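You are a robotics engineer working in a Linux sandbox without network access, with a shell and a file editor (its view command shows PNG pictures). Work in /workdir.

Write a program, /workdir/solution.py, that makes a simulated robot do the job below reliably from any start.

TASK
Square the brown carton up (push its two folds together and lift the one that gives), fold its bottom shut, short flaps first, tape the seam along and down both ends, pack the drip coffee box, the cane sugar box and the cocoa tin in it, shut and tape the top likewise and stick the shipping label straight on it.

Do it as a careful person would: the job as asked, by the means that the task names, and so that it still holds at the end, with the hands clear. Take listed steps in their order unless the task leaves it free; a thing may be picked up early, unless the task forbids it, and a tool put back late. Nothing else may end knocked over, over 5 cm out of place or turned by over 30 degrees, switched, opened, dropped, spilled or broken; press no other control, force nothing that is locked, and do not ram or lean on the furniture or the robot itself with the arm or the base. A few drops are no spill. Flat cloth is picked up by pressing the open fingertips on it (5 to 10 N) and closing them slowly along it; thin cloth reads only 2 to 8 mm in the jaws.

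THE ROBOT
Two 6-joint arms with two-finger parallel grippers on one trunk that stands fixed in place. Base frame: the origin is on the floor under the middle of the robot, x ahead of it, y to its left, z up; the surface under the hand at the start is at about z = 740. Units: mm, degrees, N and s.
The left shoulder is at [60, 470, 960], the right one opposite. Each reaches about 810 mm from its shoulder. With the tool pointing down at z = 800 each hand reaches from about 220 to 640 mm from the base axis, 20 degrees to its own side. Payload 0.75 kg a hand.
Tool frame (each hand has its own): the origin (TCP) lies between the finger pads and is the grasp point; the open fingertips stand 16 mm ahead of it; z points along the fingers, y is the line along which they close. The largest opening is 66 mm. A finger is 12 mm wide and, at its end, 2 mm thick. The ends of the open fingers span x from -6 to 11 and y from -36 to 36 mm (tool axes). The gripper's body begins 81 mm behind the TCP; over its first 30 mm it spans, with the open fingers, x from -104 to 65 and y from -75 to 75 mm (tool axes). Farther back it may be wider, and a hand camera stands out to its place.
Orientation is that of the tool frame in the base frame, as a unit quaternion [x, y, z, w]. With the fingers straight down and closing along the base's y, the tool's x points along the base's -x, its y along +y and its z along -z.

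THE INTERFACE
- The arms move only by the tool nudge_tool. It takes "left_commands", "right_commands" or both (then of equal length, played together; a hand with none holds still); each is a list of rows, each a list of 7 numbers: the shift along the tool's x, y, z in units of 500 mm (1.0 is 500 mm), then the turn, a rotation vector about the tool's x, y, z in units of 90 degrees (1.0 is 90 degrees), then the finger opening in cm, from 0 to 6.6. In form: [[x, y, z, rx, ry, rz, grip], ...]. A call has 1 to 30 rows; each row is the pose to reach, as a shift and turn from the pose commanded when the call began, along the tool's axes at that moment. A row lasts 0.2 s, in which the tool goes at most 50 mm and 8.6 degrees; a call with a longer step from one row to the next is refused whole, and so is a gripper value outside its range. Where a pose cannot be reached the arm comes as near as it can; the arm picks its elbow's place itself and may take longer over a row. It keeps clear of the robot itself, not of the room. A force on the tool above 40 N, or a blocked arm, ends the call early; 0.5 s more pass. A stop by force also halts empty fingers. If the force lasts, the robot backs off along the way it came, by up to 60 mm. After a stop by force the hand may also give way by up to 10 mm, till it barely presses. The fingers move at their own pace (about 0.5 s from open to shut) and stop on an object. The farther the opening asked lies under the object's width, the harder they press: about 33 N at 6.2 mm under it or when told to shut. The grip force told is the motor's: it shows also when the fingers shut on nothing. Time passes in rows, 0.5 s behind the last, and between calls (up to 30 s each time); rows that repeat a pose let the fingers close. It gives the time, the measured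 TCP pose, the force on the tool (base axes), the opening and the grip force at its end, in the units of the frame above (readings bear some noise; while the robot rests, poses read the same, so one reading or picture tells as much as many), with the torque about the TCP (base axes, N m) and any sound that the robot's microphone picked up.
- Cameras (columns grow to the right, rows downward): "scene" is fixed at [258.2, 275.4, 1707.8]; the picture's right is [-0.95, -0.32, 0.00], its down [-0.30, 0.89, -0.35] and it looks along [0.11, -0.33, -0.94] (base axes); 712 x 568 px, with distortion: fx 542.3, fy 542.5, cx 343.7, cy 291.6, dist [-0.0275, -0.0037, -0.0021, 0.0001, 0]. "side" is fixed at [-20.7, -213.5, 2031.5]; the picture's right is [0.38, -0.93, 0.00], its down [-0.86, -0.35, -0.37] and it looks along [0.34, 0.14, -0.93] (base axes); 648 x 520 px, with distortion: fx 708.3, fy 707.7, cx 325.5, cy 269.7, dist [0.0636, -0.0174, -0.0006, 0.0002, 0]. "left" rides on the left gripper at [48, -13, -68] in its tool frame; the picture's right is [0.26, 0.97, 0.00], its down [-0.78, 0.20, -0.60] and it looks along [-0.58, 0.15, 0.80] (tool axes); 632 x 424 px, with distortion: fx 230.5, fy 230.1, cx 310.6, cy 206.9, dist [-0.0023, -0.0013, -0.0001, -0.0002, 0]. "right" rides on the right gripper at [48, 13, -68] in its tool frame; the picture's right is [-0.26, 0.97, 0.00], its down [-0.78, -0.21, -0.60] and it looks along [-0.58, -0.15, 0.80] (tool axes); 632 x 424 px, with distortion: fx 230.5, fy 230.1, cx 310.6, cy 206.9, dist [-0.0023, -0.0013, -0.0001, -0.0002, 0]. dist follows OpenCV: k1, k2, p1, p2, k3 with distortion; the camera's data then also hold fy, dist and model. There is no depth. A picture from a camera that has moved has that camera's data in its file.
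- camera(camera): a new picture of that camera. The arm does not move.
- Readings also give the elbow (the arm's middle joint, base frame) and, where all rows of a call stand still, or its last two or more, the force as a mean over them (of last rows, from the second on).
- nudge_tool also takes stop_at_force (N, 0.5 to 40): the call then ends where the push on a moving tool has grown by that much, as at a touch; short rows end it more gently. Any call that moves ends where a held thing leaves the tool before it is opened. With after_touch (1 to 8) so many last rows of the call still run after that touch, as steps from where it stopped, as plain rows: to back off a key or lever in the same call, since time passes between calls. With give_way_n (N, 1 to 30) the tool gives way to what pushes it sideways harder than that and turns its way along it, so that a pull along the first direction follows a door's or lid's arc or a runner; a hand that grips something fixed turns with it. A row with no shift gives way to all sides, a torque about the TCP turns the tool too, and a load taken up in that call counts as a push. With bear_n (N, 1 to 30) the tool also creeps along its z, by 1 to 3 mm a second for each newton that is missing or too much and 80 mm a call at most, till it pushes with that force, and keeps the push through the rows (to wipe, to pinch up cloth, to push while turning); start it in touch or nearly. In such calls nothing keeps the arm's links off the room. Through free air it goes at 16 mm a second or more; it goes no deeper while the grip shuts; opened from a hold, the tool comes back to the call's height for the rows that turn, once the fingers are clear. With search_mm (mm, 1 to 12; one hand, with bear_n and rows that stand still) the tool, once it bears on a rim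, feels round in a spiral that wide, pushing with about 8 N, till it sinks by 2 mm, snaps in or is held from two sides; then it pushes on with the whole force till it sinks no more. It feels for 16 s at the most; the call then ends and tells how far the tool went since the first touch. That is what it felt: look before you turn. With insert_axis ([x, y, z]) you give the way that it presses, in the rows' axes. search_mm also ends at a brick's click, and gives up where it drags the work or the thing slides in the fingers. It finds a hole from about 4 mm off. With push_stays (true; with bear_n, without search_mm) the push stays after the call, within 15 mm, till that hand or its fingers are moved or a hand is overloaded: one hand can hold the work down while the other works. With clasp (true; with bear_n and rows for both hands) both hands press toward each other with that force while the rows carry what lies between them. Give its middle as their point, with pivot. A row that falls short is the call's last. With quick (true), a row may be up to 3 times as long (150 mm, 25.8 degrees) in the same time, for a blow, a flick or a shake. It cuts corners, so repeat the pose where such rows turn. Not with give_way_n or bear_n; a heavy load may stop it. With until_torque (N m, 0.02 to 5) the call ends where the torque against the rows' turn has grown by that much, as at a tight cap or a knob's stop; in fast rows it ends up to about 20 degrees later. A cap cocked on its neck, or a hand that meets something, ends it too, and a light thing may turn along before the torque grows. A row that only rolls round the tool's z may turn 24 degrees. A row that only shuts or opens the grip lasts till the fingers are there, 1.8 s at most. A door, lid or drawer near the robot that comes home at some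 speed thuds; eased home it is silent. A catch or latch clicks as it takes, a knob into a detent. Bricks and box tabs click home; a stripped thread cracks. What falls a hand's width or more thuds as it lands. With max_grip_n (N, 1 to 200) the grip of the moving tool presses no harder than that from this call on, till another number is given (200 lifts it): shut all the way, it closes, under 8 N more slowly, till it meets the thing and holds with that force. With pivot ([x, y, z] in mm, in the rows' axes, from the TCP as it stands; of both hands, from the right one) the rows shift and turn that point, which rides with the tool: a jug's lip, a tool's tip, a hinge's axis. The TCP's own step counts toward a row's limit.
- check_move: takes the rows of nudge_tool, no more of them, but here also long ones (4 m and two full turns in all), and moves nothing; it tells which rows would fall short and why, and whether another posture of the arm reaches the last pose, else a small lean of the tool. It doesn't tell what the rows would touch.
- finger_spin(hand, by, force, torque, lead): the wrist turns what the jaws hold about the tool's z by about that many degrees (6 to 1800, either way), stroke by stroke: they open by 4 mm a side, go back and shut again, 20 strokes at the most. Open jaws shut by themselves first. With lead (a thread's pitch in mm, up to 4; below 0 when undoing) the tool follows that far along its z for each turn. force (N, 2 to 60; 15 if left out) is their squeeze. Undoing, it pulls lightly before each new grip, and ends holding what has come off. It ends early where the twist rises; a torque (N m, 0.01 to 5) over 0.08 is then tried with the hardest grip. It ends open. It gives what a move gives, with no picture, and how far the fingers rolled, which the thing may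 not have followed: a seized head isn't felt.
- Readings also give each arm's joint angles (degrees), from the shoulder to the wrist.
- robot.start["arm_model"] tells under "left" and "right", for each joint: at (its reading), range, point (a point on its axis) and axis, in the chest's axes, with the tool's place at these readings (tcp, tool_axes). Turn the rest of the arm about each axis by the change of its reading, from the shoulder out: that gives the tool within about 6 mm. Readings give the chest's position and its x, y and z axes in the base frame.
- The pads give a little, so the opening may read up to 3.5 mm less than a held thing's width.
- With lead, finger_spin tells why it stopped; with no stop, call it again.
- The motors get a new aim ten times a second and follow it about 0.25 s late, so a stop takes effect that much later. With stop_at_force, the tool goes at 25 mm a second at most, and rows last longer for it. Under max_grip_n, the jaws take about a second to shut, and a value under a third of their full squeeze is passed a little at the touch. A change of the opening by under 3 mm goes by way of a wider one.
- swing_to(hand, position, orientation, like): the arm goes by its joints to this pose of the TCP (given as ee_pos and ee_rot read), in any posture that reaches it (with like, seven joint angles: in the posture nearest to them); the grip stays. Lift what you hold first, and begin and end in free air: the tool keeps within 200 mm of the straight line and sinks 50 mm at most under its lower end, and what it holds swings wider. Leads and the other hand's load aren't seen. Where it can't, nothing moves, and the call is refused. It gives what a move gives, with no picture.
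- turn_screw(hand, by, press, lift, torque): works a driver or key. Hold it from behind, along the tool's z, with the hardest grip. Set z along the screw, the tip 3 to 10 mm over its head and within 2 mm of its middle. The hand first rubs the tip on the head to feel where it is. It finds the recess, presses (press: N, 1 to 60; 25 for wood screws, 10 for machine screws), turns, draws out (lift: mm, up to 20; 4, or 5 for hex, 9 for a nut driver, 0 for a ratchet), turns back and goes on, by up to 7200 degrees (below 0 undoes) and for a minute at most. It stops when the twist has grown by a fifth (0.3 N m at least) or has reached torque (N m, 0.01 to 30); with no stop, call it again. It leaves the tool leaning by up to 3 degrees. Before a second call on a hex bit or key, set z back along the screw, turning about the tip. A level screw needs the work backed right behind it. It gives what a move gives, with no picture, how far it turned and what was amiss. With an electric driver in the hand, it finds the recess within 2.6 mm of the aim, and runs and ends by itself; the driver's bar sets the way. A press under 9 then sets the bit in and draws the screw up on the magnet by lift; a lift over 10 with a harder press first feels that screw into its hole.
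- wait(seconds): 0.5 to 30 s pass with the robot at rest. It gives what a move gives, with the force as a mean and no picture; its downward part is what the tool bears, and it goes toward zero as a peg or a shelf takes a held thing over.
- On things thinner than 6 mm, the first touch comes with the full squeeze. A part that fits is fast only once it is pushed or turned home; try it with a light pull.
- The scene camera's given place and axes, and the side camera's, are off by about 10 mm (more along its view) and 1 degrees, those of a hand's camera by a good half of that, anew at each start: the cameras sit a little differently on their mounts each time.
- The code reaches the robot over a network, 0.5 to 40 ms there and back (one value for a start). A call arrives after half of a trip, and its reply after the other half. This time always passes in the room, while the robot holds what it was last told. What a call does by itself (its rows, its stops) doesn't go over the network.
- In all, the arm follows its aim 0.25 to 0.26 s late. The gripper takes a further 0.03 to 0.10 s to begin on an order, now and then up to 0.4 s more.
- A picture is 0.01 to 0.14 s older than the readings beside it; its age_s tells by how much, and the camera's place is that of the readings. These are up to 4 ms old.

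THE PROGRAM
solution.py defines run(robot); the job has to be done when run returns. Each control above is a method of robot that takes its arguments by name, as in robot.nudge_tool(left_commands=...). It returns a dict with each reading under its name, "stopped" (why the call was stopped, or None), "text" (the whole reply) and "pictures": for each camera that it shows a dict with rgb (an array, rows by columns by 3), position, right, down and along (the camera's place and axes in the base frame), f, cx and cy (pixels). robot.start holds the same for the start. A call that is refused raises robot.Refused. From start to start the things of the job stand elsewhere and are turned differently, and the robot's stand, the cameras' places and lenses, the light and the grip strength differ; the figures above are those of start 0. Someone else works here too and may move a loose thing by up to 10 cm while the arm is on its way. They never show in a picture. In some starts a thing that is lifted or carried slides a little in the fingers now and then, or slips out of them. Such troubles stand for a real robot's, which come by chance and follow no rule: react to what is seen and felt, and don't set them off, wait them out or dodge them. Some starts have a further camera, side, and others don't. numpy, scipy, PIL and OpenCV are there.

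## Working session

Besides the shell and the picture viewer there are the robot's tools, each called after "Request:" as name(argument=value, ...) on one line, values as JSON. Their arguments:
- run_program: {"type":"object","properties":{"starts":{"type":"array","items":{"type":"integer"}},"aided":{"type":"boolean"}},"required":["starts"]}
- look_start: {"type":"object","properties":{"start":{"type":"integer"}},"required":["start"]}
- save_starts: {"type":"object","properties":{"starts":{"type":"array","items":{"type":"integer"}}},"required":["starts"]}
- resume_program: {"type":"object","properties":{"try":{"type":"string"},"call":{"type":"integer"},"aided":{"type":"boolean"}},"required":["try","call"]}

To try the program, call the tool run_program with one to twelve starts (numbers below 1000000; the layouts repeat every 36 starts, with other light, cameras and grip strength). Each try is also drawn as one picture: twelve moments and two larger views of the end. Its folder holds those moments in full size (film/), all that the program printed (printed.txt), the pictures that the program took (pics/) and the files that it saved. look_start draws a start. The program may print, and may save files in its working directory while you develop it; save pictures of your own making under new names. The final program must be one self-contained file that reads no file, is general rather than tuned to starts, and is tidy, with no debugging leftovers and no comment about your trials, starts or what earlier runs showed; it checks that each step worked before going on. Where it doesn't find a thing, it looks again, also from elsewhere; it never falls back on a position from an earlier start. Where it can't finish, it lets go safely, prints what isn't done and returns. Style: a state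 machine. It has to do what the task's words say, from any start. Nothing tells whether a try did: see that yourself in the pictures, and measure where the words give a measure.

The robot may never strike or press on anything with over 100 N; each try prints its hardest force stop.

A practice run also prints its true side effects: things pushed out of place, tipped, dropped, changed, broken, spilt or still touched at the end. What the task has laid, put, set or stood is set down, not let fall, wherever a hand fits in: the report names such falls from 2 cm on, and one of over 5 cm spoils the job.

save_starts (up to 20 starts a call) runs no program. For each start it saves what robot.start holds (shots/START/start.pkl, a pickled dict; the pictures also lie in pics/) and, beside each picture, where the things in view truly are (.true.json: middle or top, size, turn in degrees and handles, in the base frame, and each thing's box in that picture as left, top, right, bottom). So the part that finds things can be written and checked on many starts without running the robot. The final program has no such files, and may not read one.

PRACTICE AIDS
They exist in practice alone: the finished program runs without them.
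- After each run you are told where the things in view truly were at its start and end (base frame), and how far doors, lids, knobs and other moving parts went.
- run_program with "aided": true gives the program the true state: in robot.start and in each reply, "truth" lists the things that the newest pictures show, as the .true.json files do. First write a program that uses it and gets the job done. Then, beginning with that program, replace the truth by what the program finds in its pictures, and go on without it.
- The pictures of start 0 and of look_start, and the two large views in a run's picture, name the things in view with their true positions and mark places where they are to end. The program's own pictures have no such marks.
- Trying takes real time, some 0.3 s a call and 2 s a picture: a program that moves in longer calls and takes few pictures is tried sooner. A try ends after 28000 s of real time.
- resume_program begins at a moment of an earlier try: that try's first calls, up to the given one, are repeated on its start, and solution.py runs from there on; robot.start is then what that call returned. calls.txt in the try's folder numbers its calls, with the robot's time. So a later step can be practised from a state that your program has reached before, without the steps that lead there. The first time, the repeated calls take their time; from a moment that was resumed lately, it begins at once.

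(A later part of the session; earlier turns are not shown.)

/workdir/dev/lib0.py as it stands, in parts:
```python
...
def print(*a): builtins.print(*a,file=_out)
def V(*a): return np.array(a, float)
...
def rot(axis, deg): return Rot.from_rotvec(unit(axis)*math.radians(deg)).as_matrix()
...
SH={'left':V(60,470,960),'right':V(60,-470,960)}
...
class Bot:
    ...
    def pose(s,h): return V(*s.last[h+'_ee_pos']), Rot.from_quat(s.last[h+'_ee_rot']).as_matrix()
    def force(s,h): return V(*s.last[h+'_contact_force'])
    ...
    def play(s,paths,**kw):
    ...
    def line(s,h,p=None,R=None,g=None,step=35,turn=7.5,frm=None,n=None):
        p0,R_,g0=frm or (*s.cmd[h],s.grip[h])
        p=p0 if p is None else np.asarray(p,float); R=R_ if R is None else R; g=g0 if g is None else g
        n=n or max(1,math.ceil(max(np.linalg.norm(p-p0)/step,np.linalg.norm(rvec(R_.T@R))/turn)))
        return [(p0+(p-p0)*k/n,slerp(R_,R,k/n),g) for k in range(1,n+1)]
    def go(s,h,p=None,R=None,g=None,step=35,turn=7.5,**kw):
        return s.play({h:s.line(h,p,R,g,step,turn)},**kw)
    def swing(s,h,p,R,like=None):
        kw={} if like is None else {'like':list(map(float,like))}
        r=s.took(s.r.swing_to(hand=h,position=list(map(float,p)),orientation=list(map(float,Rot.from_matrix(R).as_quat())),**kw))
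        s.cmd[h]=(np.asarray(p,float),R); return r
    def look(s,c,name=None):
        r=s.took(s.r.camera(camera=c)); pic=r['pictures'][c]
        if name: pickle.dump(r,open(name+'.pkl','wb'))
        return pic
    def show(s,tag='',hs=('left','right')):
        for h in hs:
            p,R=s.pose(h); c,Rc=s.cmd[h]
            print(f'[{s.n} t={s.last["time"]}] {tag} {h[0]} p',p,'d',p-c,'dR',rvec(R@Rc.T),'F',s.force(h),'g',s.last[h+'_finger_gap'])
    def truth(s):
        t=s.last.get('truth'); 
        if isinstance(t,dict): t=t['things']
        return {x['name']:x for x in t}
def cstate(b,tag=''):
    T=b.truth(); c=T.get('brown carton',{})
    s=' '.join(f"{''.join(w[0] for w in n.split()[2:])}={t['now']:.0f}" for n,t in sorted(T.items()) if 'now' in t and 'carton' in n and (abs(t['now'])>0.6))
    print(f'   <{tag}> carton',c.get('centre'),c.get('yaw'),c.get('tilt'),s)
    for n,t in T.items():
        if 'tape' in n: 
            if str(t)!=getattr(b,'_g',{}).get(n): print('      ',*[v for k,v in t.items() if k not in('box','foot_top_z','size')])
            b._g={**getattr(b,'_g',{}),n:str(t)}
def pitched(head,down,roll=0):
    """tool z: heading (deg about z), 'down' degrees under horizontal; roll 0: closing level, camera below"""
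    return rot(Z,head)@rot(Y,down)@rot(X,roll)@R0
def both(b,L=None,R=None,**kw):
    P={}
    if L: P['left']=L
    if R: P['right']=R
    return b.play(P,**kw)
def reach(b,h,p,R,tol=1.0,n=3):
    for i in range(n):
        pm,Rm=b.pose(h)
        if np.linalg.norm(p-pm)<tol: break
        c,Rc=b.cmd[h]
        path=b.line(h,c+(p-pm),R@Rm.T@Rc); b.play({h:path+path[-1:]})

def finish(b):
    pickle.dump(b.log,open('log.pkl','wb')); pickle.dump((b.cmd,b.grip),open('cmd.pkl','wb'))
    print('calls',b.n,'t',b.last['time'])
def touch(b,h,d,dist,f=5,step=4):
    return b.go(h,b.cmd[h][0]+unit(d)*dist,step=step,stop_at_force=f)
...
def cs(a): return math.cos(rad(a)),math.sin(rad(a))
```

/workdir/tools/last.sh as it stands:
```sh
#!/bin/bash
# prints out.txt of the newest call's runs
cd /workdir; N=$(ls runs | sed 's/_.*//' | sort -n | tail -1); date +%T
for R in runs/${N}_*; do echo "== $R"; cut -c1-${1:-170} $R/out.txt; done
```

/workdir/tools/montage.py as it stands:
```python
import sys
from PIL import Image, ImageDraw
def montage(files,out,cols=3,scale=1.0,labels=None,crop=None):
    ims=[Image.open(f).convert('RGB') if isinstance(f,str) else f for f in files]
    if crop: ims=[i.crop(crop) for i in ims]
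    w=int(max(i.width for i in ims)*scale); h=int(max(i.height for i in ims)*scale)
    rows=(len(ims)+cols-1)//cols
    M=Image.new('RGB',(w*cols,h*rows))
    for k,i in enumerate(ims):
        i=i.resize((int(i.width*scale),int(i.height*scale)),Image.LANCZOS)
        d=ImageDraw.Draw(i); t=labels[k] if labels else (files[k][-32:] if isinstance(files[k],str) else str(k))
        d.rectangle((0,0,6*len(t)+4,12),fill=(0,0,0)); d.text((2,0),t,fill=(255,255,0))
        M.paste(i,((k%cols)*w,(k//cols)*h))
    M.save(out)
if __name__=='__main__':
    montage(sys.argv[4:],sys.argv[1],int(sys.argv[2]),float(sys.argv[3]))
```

Request:
run_program(starts=[12,0], aided=true)

```text
start 12: the program ran to its end; ended at 27 s after 21 calls; force stops 0; side effects: mo carton right is still touched; mo carton left is still touched; picture: runs/006_start12/film.png
truly, at the start (base frame, mm): brown carton middle [433.0, -47.0, 742.0], turned -90.0 degrees; drip coffee box middle [317.0, 152.0, 761.0], turned -160.0 degrees; brown carton inside top [388.0, -47.0, 818.0], turned -90.0 degrees; cane sugar box middle [403.0, 263.0, 755.0], turned -139.0 degrees; cocoa tin middle [599.0, 94.0, 760.0], turned 92.0 degrees; shipping label middle [531.0, 258.0, 815.0], turned -90.0 degrees; label feeder middle [564.0, 258.0, 777.0], turned -90.0 degrees; brown carton back bottom flap middle [344.0, -197.0, 751.0], turned to 0.0 degrees (shut 90.0, open 0.0); brown carton front bottom flap middle [344.0, -47.0, 742.0], turned to 0.0 degrees (shut 90.0, open 0.0); brown carton left bottom flap middle [348.0, -17.0, 748.0], turned to 0.0 degrees (shut 90.0, open 0.0); brown carton back wall middle [433.0, -197.0, 751.0], turned to 178.0 degrees (shut 90.0, open 0.0);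 brown carton left wall middle [433.0, -17.0, 748.0], turned to 2.0 degrees (shut 90.0, open 0.0); brown carton left top flap middle [518.0, -17.0, 748.0], turned to 0.0 degrees (shut 90.0, open 0.0); brown carton back top flap middle [522.0, -197.0, 751.0], turned to 0.0 degrees (shut 90.0, open 0.0); brown carton front top flap middle [522.0, -47.0, 742.0], turned to 0.0 degrees (shut 90.0, open 0.0); scrap tray middle [423.0, 605.0, 754.0], turned -90.0 degrees
truly, at the end (base frame, mm): brown carton middle [438.0, -31.0, 791.0], turned -90.0 degrees; drip coffee box middle [317.0, 152.0, 761.0], turned -160.0 degrees; brown carton inside top [393.0, 5.0, 859.0], turned -90.0 degrees; cane sugar box middle [403.0, 263.0, 755.0], turned -139.0 degrees; cocoa tin middle [599.0, 94.0, 760.0], turned 92.0 degrees; shipping label middle [531.0, 258.0, 815.0], turned -90.0 degrees; brown carton back wall middle [438.0, -159.0, 870.0], turned to 178.0 degrees (shut 90.0, open 0.0); brown carton left wall middle [437.0, -2.0, 783.0], turned to 2.0 degrees (shut 90.0, open 0.0); brown carton right bottom flap middle [353.0, -189.0, 879.0], turned to -0.0 degrees (shut 90.0, open 0.0); brown carton right top flap middle [523.0, -188.0, 879.0], turned to -0.0 degrees (shut 90.0, open 0.0); brown carton back bottom flap middle [349.0, -159.0, 870.0], turned to 0.0 degrees (shut 90.0, open 0.0); brown carton back top flap middle [527.0, -159.0, 870.0], turned to 0.0 degrees (shut 90.0, open 0.0); brown carton left bottom flap middle [353.0, -2.0, 783.0], turned to 0.0 degrees (shut 90.0, open 0.0); brown carton left top flap middle [522.0, -1.0, 783.0], turned to 0.0 degrees (shut 90.0, open 0.0); brown carton front bottom flap middle [349.0, -32.0, 791.0], turned to -0.0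 degrees (shut 90.0, open 0.0); brown carton front top flap middle [526.0, -31.0, 791.0], turned to -0.0 degrees (shut 90.0, open 0.0)
truly, parts that move: brown carton back bottom flap turns from 90 (shut) to 0 (open) degrees: 0 at the start, 0 to 0 on the way, 0 at the end; brown carton front bottom flap turns from 90 (shut) to 0 (open) degrees: 0 at the start, 0 to 0 on the way, -0 at the end; brown carton left bottom flap turns from 90 (shut) to 0 (open) degrees: 0 at the start, 0 to 0 on the way, 0 at the end; brown carton back wall turns from 90 (shut) to 0 (open) degrees: 178 at the start, 178 to 178 on the way, 178 at the end; brown carton left wall turns from 90 (shut) to 0 (open) degrees: 2 at the start, 2 to 2 on the way, 2 at the end; brown carton left top flap turns from 90 (shut) to 0 (open) degrees: 0 at the start, 0 to 0 on the way, 0 at the end; brown carton back top flap turns from 90 (shut) to 0 (open) degrees: 0 at the start, 0 to 0 on the way, 0 at the end; brown carton front top flap turns from 90 (shut) to 0 (open) degrees: 0 at the start, 0 to 0 on the way, -0 at the end

start 0: the program ran to its end; ended at 29 s after 28 calls; force stops 0; side effects: mo carton left bottom is still touched; mo gun is still touched; picture: runs/006_start0/film.png
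truly, at the start (base frame, mm): brown carton middle [401.0, -126.0, 742.0], turned -89.0 degrees; drip coffee box middle [382.0, 290.0, 761.0], turned -33.0 degrees; brown carton inside top [357.0, -127.0, 818.0], turned -89.0 degrees; cane sugar box middle [322.0, 65.0, 755.0], turned 114.0 degrees; cocoa tin middle [432.0, 86.0, 760.0], turned 63.0 degrees; shipping label middle [509.0, 271.0, 815.0], turned -101.0 degrees; label feeder middle [541.0, 265.0, 777.0], turned -101.0 degrees; brown carton back wall middle [404.0, -276.0, 751.0], turned to 178.0 degrees (shut 90.0, open 0.0); brown carton left wall middle [401.0, -96.0, 748.0], turned to 2.0 degrees (shut 90.0, open 0.0); brown carton front bottom flap middle [313.0, -127.0, 742.0], turned to 0.0 degrees (shut 90.0, open 0.0); brown carton back bottom flap middle [316.0, -277.0, 751.0], turned to 0.0 degrees (shut 90.0, open 0.0); brown carton left bottom flap middle [316.0, -97.0, 748.0], turned to 0.0 degrees (shut 90.0, open 0.0); brown carton front top flap middle [490.0, -124.0, 742.0], turned to 0.0 degrees (shut 90.0, open 0.0); brown carton left top flap middle [486.0, -94.0, 748.0], turned to 0.0 degrees (shut 90.0, open 0.0); brown carton back top flap middle [493.0, -274.0, 751.0], turned to 0.0 degrees (shut 90.0, open 0.0); red tape gun middle [450.0, -536.0, 769.0], turned 32.0 degrees
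truly, at the end (base frame, mm): brown carton middle [407.0, -138.0, 742.0], turned -88.0 degrees; drip coffee box middle [382.0, 290.0, 761.0], turned -33.0 degrees; brown carton inside top [362.0, -139.0, 818.0], turned -88.0 degrees; cane sugar box middle [322.0, 65.0, 755.0], turned 114.0 degrees; cocoa tin middle [432.0, 86.0, 760.0], turned 63.0 degrees; shipping label middle [509.0, 271.0, 815.0], turned -101.0 degrees; brown carton left bottom flap middle [321.0, -110.0, 748.0], turned to 0.4 degrees (shut 90.0, open 0.0); brown carton front bottom flap middle [318.0, -140.0, 742.0], turned to -0.0 degrees (shut 90.0, open 0.0); brown carton left wall middle [406.0, -107.0, 748.0], turned to 2.0 degrees (shut 90.0, open 0.0); red tape gun middle [417.0, -297.0, 944.0], turned 72.0 degrees; brown carton left top flap middle [491.0, -105.0, 748.0], turned to 0.0 degrees (shut 90.0, open 0.0); brown carton front top flap middle [496.0, -135.0, 742.0], turned to 0.1 degrees (shut 90.0, open 0.0); brown carton back bottom flap middle [323.0, -290.0, 751.0], turned to 0.0 degrees (shut 90.0, open 0.0); brown carton back wall middle [412.0, -287.0, 751.0], turned to 178.0 degrees (shut 90.0, open 0.0); brown carton back top flap middle [500.0, -285.0, 751.0], turned to 0.0 degrees (shut 90.0, open 0.0); label feeder middle [541.0, 265.0, 777.0], turned -101.0 degrees
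truly, parts that move: brown carton back wall turns from 90 (shut) to 0 (open) degrees: 178 at the start, 178 to 178 on the way, 178 at the end; brown carton left wall turns from 90 (shut) to 0 (open) degrees: 2 at the start, 2 to 2 on the way, 2 at the end; brown carton front bottom flap turns from 90 (shut) to 0 (open) degrees: 0 at the start, -0.1 to 0 on the way, -0 at the end; brown carton back bottom flap turns from 90 (shut) to 0 (open) degrees: 0 at the start, 0 to 0 on the way, 0 at the end; brown carton left bottom flap turns from 90 (shut) to 0 (open) degrees: 0 at the start, 0 to 0.5 on the way, 0.4 at the end; brown carton front top flap turns from 90 (shut) to 0 (open) degrees: 0 at the start, 0 to 0.1 on the way, 0.1 at the end; brown carton left top flap turns from 90 (shut) to 0 (open) degrees: 0 at the start, 0 to 0 on the way, 0 at the end; brown carton back top flap turns from 90 (shut) to 0 (open) degrees: 0 at the start, 0 to 0 on the way, 0 at the end
```

```bash
/workdir/tools/last.sh
```

```text
16:22:02
== runs/006_start0
   <start> carton [401.0, -126.0, 742.0] -89.0 0 bw=178 lw=2
       red tape gun [450.0, -536.0, 769.0] 32.0 0 [[380.0, -600.0, 769.0]]
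[ -42.8   28.5    0.   133.2   86.2   43.1 -153.7]
[1 t=3.1]  r p [ 392.2 -590.5  844.9] d [-0.5  1.6 -4.1] dR [0.3 0.8 0.4] F [ 1.7 -1.4  0.7] g 66.1
[7 t=8.8] shut r p [ 391.8 -590.9  766.1] d [-5.3  5.6 -6.6] dR [0.6 1.3 0.6] F [-1.6  3.1 -1.2] g 22.0
   <> carton [401.0, -126.0, 742.0] -89.0 0 bw=178 lw=2 rw=2
       red tape gun [456.0, -543.0, 769.0] 29.0 0 [[384.0, -604.0, 769.0]]
[9 t=11.1]  r p [ 462.6 -549.   923.9] d [ -8.5   1.3 -15.5] dR [0.5 2.3 0.1] F [-3.2  0.4 -4.9] g 21.6
   <> carton [401.0, -126.0, 742.0] -89.0 0 bw=178 lw=2 rw=2
       red tape gun [512.0, -502.0, 868.0] 31.0 46 [[464.0, -552.0, 934.0]]
[10 t=13.8]  r p [ 614.6 -461.4  982.9] d [ -0.8  -1.3 -16.7] dR [-0.1  2.5  0. ] F [-5.9 -0.4 -5.8] g 21.9
   <> carton [401.0, -126.0, 742.0] -89.0 0 bw=178 lw=2 rw=2
       red tape gun [624.0, -432.0, 899.0] 43.0 79 [[620.0, -460.0, 990.0]]
[13 t=15.9]  r p [ 422.1 -329.7 1045. ] d [  2.1   0.3 -15. ] dR [-0.8  2.3  0.6] F [ 5.8  3.4 -2.3] g 21.8
   <> carton [401.0, -126.0, 742.0] -89.0 0 bw=178 lw=2
       red tape gun [439.0, -310.0, 958.0] 4.0 83 [[428.0, -329.0, 1050.0]]
[[-1.   0.   0. ]
 [ 0.   0.9  0.4]
 [-0.   0.4 -0.9]] [   0.   122.9 -185.4]
[15 t=17.3]  r p [ 398.6 -261.4  994.2] d [ -1.4  -1.4 -15.8] dR [-2.   2.   0.3] F [ 5.5  2.9 -3.6] g 21.8
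   <> carton [401.0, -126.0, 742.0] -89.0 0 bw=178 lw=2
       red tape gun [420.0, -210.0, 924.0] 72.0 85 [[406.0, -263.0, 1002.0]]
[17 t=21.0]  l p [345.1 -74.9 769.7] d [ 5.1 -4.9 19.7] dR [-1.8 -0.2  0.5] F [-4.   9.3 22.4] g 66.1
   <> carton [407.0, -137.0, 742.0] -88.0 0 bw=178 lw=2
       red tape gun [419.0, -209.0, 924.0] 72.0 85 [[405.0, -263.0, 1002.0]]
STOP stopped in row 7 (right hand): the force on the tool changed by as much as 
[19 t=22.9] touch r p [ 397.9 -260.2  982.4] d [-2.1 -0.2  0. ] dR [-0.8  1.1  0.1] F [-1.3 -0.9 -0.6] g 21.8
   <> carton [407.0, -137.0, 742.0] -88.0 0 bw=178 lw=2
       red tape gun [421.0, -207.0, 914.0] 70.0 84 [[405.0, -262.0, 990.0]]
[21 t=24.3]  r p [ 400.2 -286.8  981.7] d [0.2 3.2 2.3] dR [-0.4  1.1  0.2] F [4.3 2.2 1.8] g 21.8
   <> carton [407.0, -138.0, 742.0] -88.0 0 bw=178 lw=2
       red tape gun [424.0, -233.0, 914.0] 70.0 84 [[408.0, -289.0, 990.0]]
[22 t=25.6]  r p [ 400.4 -316.1  980.3] d [0.4 3.9 3.9] dR [0.1 0.8 0.1] F [4.4 2.2 2.8] g 21.8
   <> carton [407.0, -138.0, 742.0] -88.0 0 bw=178 lw=2
       red tape gun [425.0, -262.0, 914.0] 69.0 83 [[408.0, -318.0, 988.0]]
[23 t=27.0]  r p [ 400.6 -345.7  978.6] d [0.6 4.3 5.2] dR [0.4 0.6 0. ] F [3.6 1.3 3.6] g 21.8
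   <> carton [407.0, -138.0, 742.0] -88.0 0 bw=178 lw=2
       red tape gun [426.0, -290.0, 913.0] 69.0 83 [[409.0, -348.0, 986.0]]
[26 t=28.6]  r p [ 395.6 -350.6 1012.3] d [ -4.4  -0.6 -11.1] dR [-1.   3.1  0.4] F [ 0.7  1.  -7.3] g 21.8
   <> carton [407.0, -138.0, 742.0] -88.0 0 bw=178 lw=2
       red tape gun [417.0, -297.0, 944.0] 72.0 85 [[403.0, -352.0, 1020.0]]
['brown carton', 'drip coffee box', 'brown carton inside', 'cane sugar box', 'cocoa tin', 'shipping label', 'brown carton left bottom flap', 'brown carton front bottom fl
calls 28 t 28.6
== runs/006_start12
   <start> carton [433.0, -47.0, 742.0] -90.0 0 bw=178 lw=2
STOP stopped in row 6 (left hand): the force on the tool changed by as much as w
[4 t=6.1] touch l p [431.7  84.4 754.5] d [-3.8  4.1  0. ] dR [0.7 1.1 0.1] F [-1.5  0.   2.3] g 0.0
STOP stopped in row 9 (right hand): the force on the tool changed by as much as 
[5 t=8.4] touch r p [ 433.8 -291.2  765.9] d [-1.7  0.3  0. ] dR [0.  0.5 0.2] F [-0.4  0.2  1.4] g 65.4
[6 t=9.6]  l p [433.1  72.5 755.5] d [-2.4  7.2  3. ] dR [0.7 1.  0.1] F [-3.3  2.4  1.3] g 0.0
[6 t=9.6]  r p [ 432.2 -278.6  767.2] d [-3.3 -2.1  1.3] dR [-0.1  0.7  0.2] F [-3.8 -1.5  0.1] g 65.9
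   <> carton [433.0, -47.0, 742.0] -90.0 0 bw=178 lw=2
       red tape gun [457.0, -458.0, 769.0] 10.0 0 [[368.0, -491.0, 769.0]]
[9 t=10.8] -138 l p [433.2  72.7 755. ] d [-2.3  7.4  2.5] dR [0.8 0.9 0. ] F [-4.   3.9  2.4] g 0.0
[9 t=10.8] -138 r p [ 433.5 -272.4  765.8] d [-2.  -7.9 -0.1] dR [-0.3  0.8 -0.3] F [-3.8 -4.9  2. ] g 65.9
   <> carton [433.0, -43.0, 742.0] -90.0 0 bw=178 lw=2
[10 t=12.1] -126 l p [436.4  75.6 754.9] d [ 0.9 10.3  2.4] dR [0.8 0.8 0.3] F [-2.1  6.3  4.2] g 0.0
[10 t=12.1] -126 r p [ 435.2 -268.6  765.3] d [ -0.3 -16.1  -0.6] dR [-0.8  0.7 -0.8] F [-4.  -7.   1.7] g 65.9
   <> carton [436.0, -40.0, 742.0] -90.0 0 bw=178 lw=2
[11 t=13.2] 8 r p [ 432.3 -267.3  774.8] d [ -3.2 -16.1 -11.8] dR [-1.2  1.9 -0.7] F [-0.6 -6.2 -3.3] g 65.9
   <> carton [435.0, -39.0, 745.0] -91.0 1 bw=178 lw=2
[12 t=14.4] 16 r p [ 433.8 -265.4  794.7] d [ -1.7 -18.  -11.9] dR [-1.2  1.9 -0.8] F [-1.2 -6.9 -2.2] g 65.9
   <> carton [436.0, -39.0, 751.0] -91.0 5 bw=178 lw=2
[13 t=15.9] 30 r p [ 437.2 -258.2  825.5] d [  1.7 -23.8 -13.1] dR [-1.7  1.9 -1.4] F [-0.1 -9.6 -1.5] g 65.9
   <> carton [439.0, -35.0, 760.0] -91.0 10 bw=178 lw=2
[14 t=17.5] 45 r p [ 443.6 -245.3  855.2] d [  8.1 -33.5 -12. ] dR [-2.3  1.4 -2.2] F [ -1.1 -14.    0.1] g 65.9
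   <> carton [444.0, -28.0, 768.0] -91.0 14 bw=178 lw=2
[15 t=19.0] 60 r p [ 432.7 -187.8  882. ] d [-2.8 -6.1 -6. ] dR [-0.9  1.   0.2] F [-3.  -6.2  1.7] g 65.9
   <> carton [438.0, -26.0, 794.0] -90.0 30 bw=178 lw=2
[16 t=20.6] 75 r p [ 446.9 -169.5  901.8] d [ 11.4 -23.3   1.9] dR [-1.  -0.  -1.8] F [ -4.2 -11.5   6. ] g 65.9
   <> carton [442.0, -22.0, 802.0] -88.0 35 bw=178 lw=2
[17 t=22.1] 90 r p [ 474.4 -160.   914.2] d [ 38.9 -51.5  11.8] dR [-1.6 -1.8 -4.3] F [ -3.4 -25.6  15.9] g 66.0
   <> carton [449.0, -18.0, 805.0] -83.0 37 bw=178 lw=2
   <released> carton [438.0, -31.0, 791.0] -90.0 28 bw=178 lw=2
   <> carton [438.0, -31.0, 791.0] -90.0 28 bw=178 lw=2
calls 21 t 27.2
```

```bash
cd /workdir; python3 tools/montage.py view/a.png 3 0.9 $(ls runs/006_start12/pics/*.png | tail -n 4 | head -3) $(ls runs/006_start0/pics/*.png | tail -n +7 | grep -v scene)
```

```text
(no output)
```

View /workdir/view/a.png

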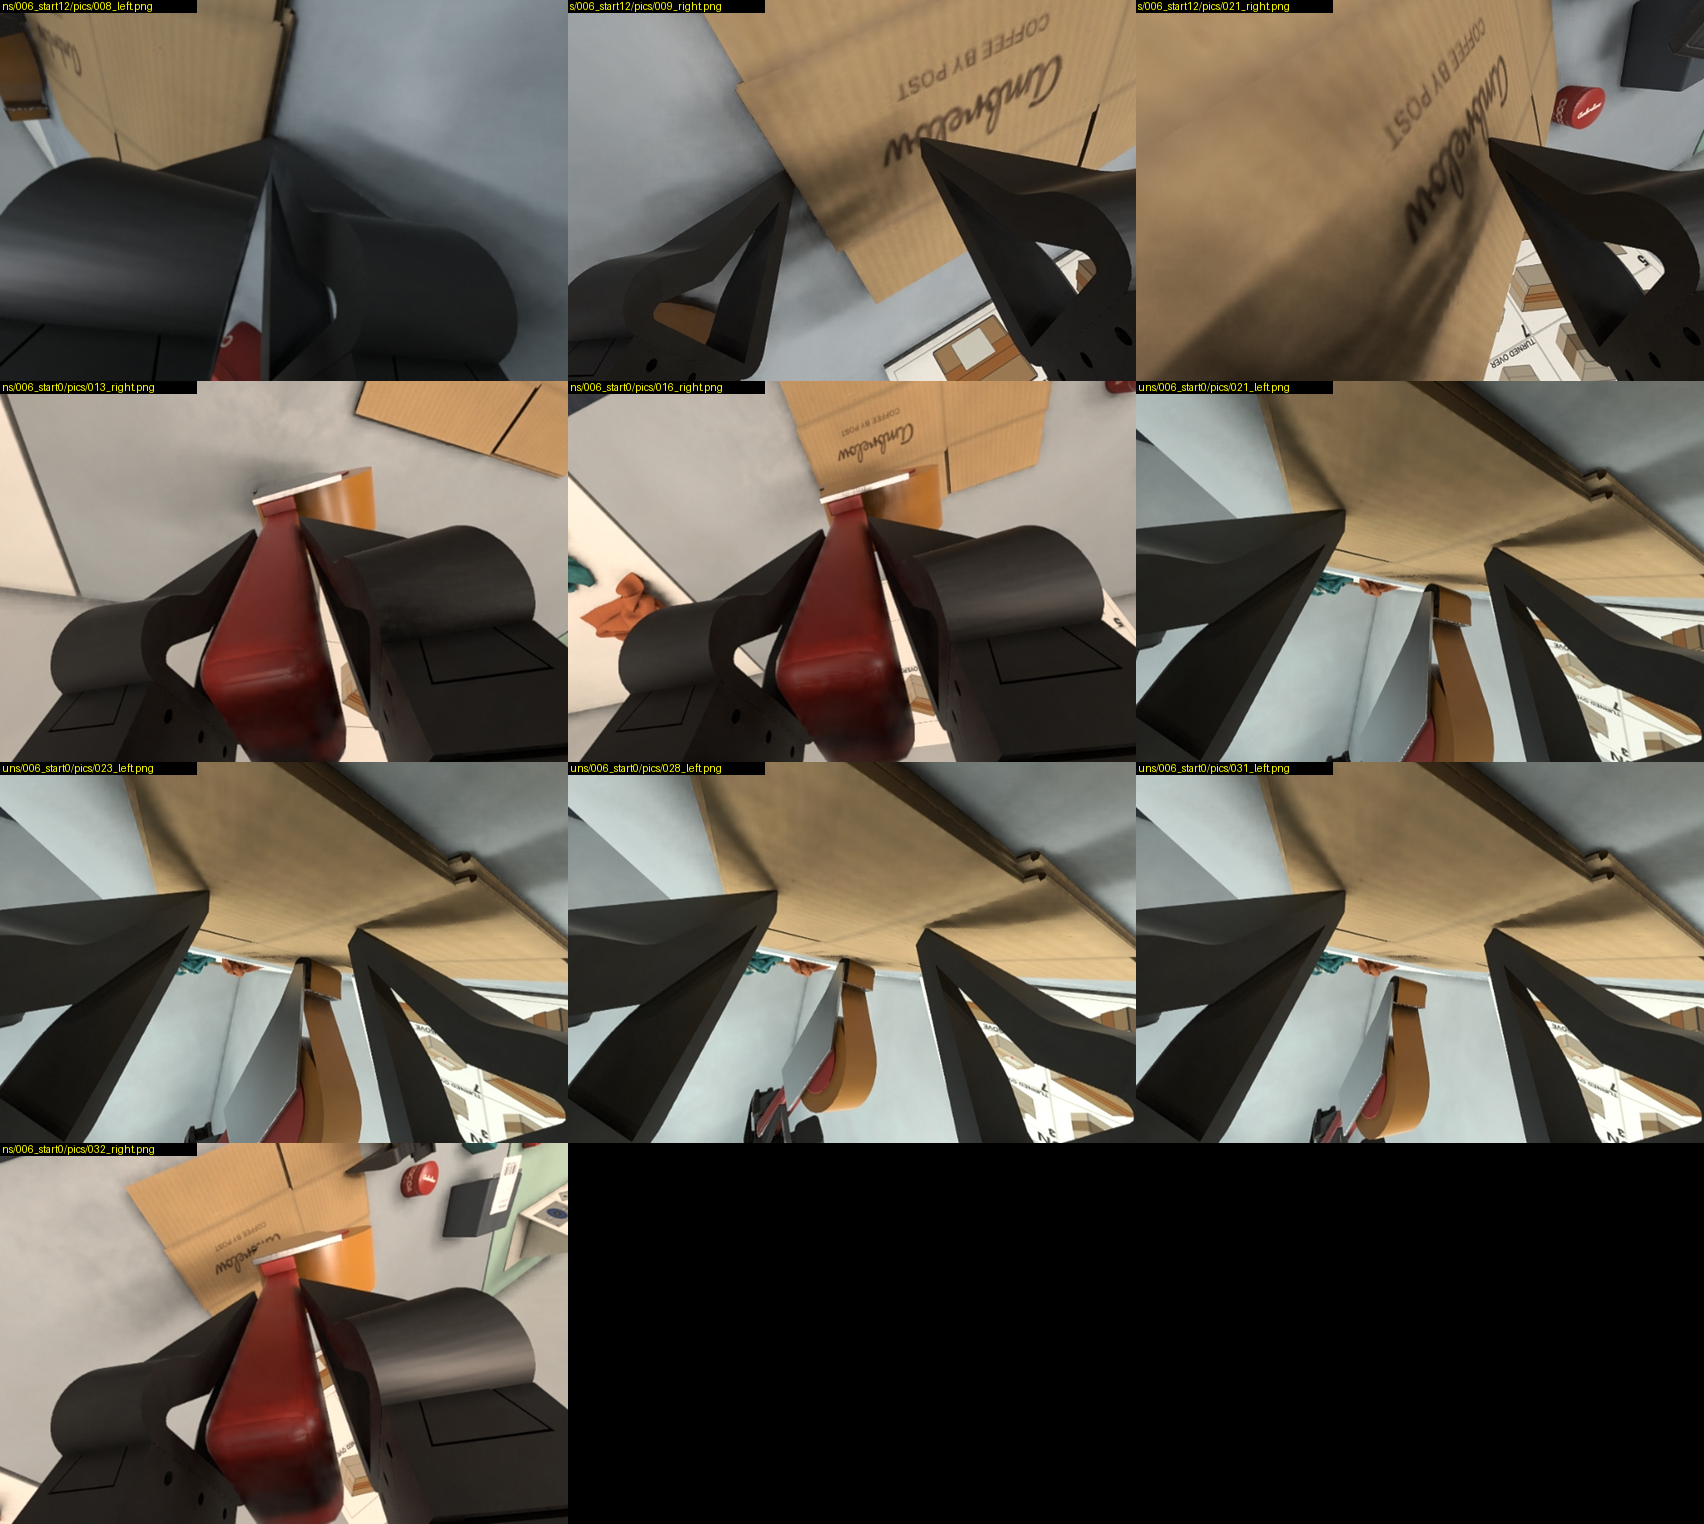

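```bash
cd /workdir; cat >> dev/lib0.py <<'E'
import os
from scipy.optimize import least_squares
def start_no():
    m=re.search(r'start(\d+)',os.getcwd()); return int(m.group(1)) if m else 0
def gun_true(b,guess):
    """roller centre and axes of the gun from the truth"""
    g=b.truth()['red tape gun']; c=V(*g['centre']); h=V(*g['handles'][0])
    def res(x):
        R=Rot.from_rotvec(x).as_matrix()@guess
        return np.r_[c+R@V(-93.3,-17.2,0)-h,(math.degrees(math.acos(abs(R[2,2])))-g['tilt'])*1.5,x*8]
    R=Rot.from_rotvec(least_squares(res,np.zeros(3)).x).as_matrix()@guess
    return c+R@V(141.5,-50.5,0),R
E
cat > dev/e3.py <<'E'
def expA(b,v):
    c=V(*b.truth()['brown carton']['centre']); x=c[0]; yl=c[1]+105; yh=c[1]-105
    RL,gl={0:(pitched(-90,90,90),66),1:(pitched(-90,50,-90),0),2:(pitched(-90,76,0),0),3:(pitched(-90,50,-90),0)}[v]
    RR,gr={0:(pitched(90,88,90),66),1:(pitched(90,88,90),66),2:(pitched(90,60,0),0),3:(pitched(90,70,90),66)}[v]
    if v==0: RL=pitched(-90,83,-90); RR=pitched(90,83,90)
    if v==1: RR=pitched(90,83,90)
    tr=RR@V(2.5,-gr/2*np.sign(RR[2,1]),16); tl=RL@V(2.5,-gl/2*np.sign(RL[2,1]),16)
    L=lambda y,z: V(x,y,z)-tl
    Rr=lambda y,z: V(x,y,z)-tr
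    if v<2:
        gr=0; tr=RR@V(2.5,0,16); RR=pitched(90,73,90) if v==1 else pitched(90,80,90)
    if v==0:
        gl=0; RL=pitched(-90,80,-90); tl=RL@V(2.5,0,16)
    tr=RR@V(2.5,-gr/2*np.sign(RR[2,1]),16)
    b.swing('left',L(yl+15,800),RL); b.swing('right',Rr(yh-167,800),RR)
    both(b,b.line('left',L(yl+15,765),g=gl),b.line('right',Rr(yh-167,765),g=gr))
    for h in SH: touch(b,h,-Z,40); b.show('touch',[h])
    both(b,b.line('left',b.cmd['left'][0]+V(0,-20,-1),n=3),b.line('right',b.cmd['right'][0]+V(0,20,0),n=3)); b.show(); 
    b.look('left'); b.look('right'); cstate(b)
    for k in range(7):
        r=both(b,b.line('left',b.cmd['left'][0]+V(0,-4,0),n=2),b.line('right',b.cmd['right'][0]+V(0,7,1),n=2)); b.show(k,['right']); cstate(b)
        if r['stopped'] or b.force('right')[1]<-26 or b.truth()['brown carton left wall']['now']>5: break
    b.look('right')
    for k in range(4):
        b.go('right',b.cmd['right'][0]+V(0,2,12),step=6); b.show(k,['right']); cstate(b)
    b.look('right')
def pick(b):
    b.look('right')
    g=b.truth()['red tape gun']; G=rot(Z,g['yaw']); H=V(*g['handles'][0])+G@V(15,0,0)
    R=pitched(g['yaw'],45)
    b.swing('right',H+V(0,0,80),R)
    b.go('right',H+V(0,0,35),g=45); reach(b,'right',H+V(0,0,35),R,n=1)
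    b.go('right',H+V(0,0,0),step=15); reach(b,'right',H,R,2,1)
    b.play({'right':b.line('right',g=0,n=5)})
    tipp=H+G@V(230,0,-25); path=[]; p0=b.cmd['right'][0]
    for a in range(5,91,5):
        A=rot(G@Y,a); path.append((tipp+A@(p0-tipp)+V(0,0,a*.3),pitched(g['yaw'],45+a/2),0))
    b.play({'right':path})
def gunto(b,p,phi,n=1,**kw):
    """roller centre to p, travel toward -y"""
    co,si=cs(phi); gx=V(0,co,-si); gy=V(0,si,co); G=np.column_stack([gx,gy,np.cross(gx,gy)])
    for i in range(n):
        pg,Rg=gun_true(b,b.pose('right')[1]@np.column_stack([Z,Y,-X])); c,Rc=b.cmd['right']; A=G@Rg.T
        b.go('right',p+A@(c-pg),A@Rc,**kw)
def gshow(b,tag=''):
    pg,Rg=gun_true(b,b.pose('right')[1]@np.column_stack([Z,Y,-X])); p,R=b.pose('right')
    print(tag,'roller',pg,'phi %.0f'%math.degrees(math.atan2(-Rg[2,0],Rg[1,0])),'axis',np.round(Rg[:,2]*100),'inhand',R.T@(pg-p),'F',b.force('right'),[n for n in b.truth() if 'tape' in n and 'gun' not in n])
def expB(b,v):
    pick(b); b.go('right',V(420,-330,1060),pitched(0,90)); b.look('right')
    phi=[75,125][v]
    gunto(b,V(410,-200,800),phi,2); gshow(b)
    RL=pitched(-60,60,0); b.swing('left',V(300,-70,800),RL)
    b.go('left',V(300,-70,757),step=10); b.show('',['left'])
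    touch(b,'right',-Z,70,f=6); gshow(b,'touch')
    b.go('right',b.cmd['right'][0]+V(0,0,-10),step=4); gshow(b,'press'); b.look('left')
    for i in range(3):
        b.go('right',b.cmd['right'][0]+V(0,-30,-2),step=10); gshow(b)
    b.look('left'); b.look('scene')
    b.go('right',b.cmd['right'][0]+V(0,0,70),step=10); gshow(b); b.look('left'); print(b.last['text'][-200:])
def run(robot):
    b=Bot(robot); s=start_no()
    try: (expB if s%36==0 else expA)(b,s//36)
    finally: finish(b)
E
cat dev/lib0.py dev/e3.py > solution.py
```

```text
(no output)
```

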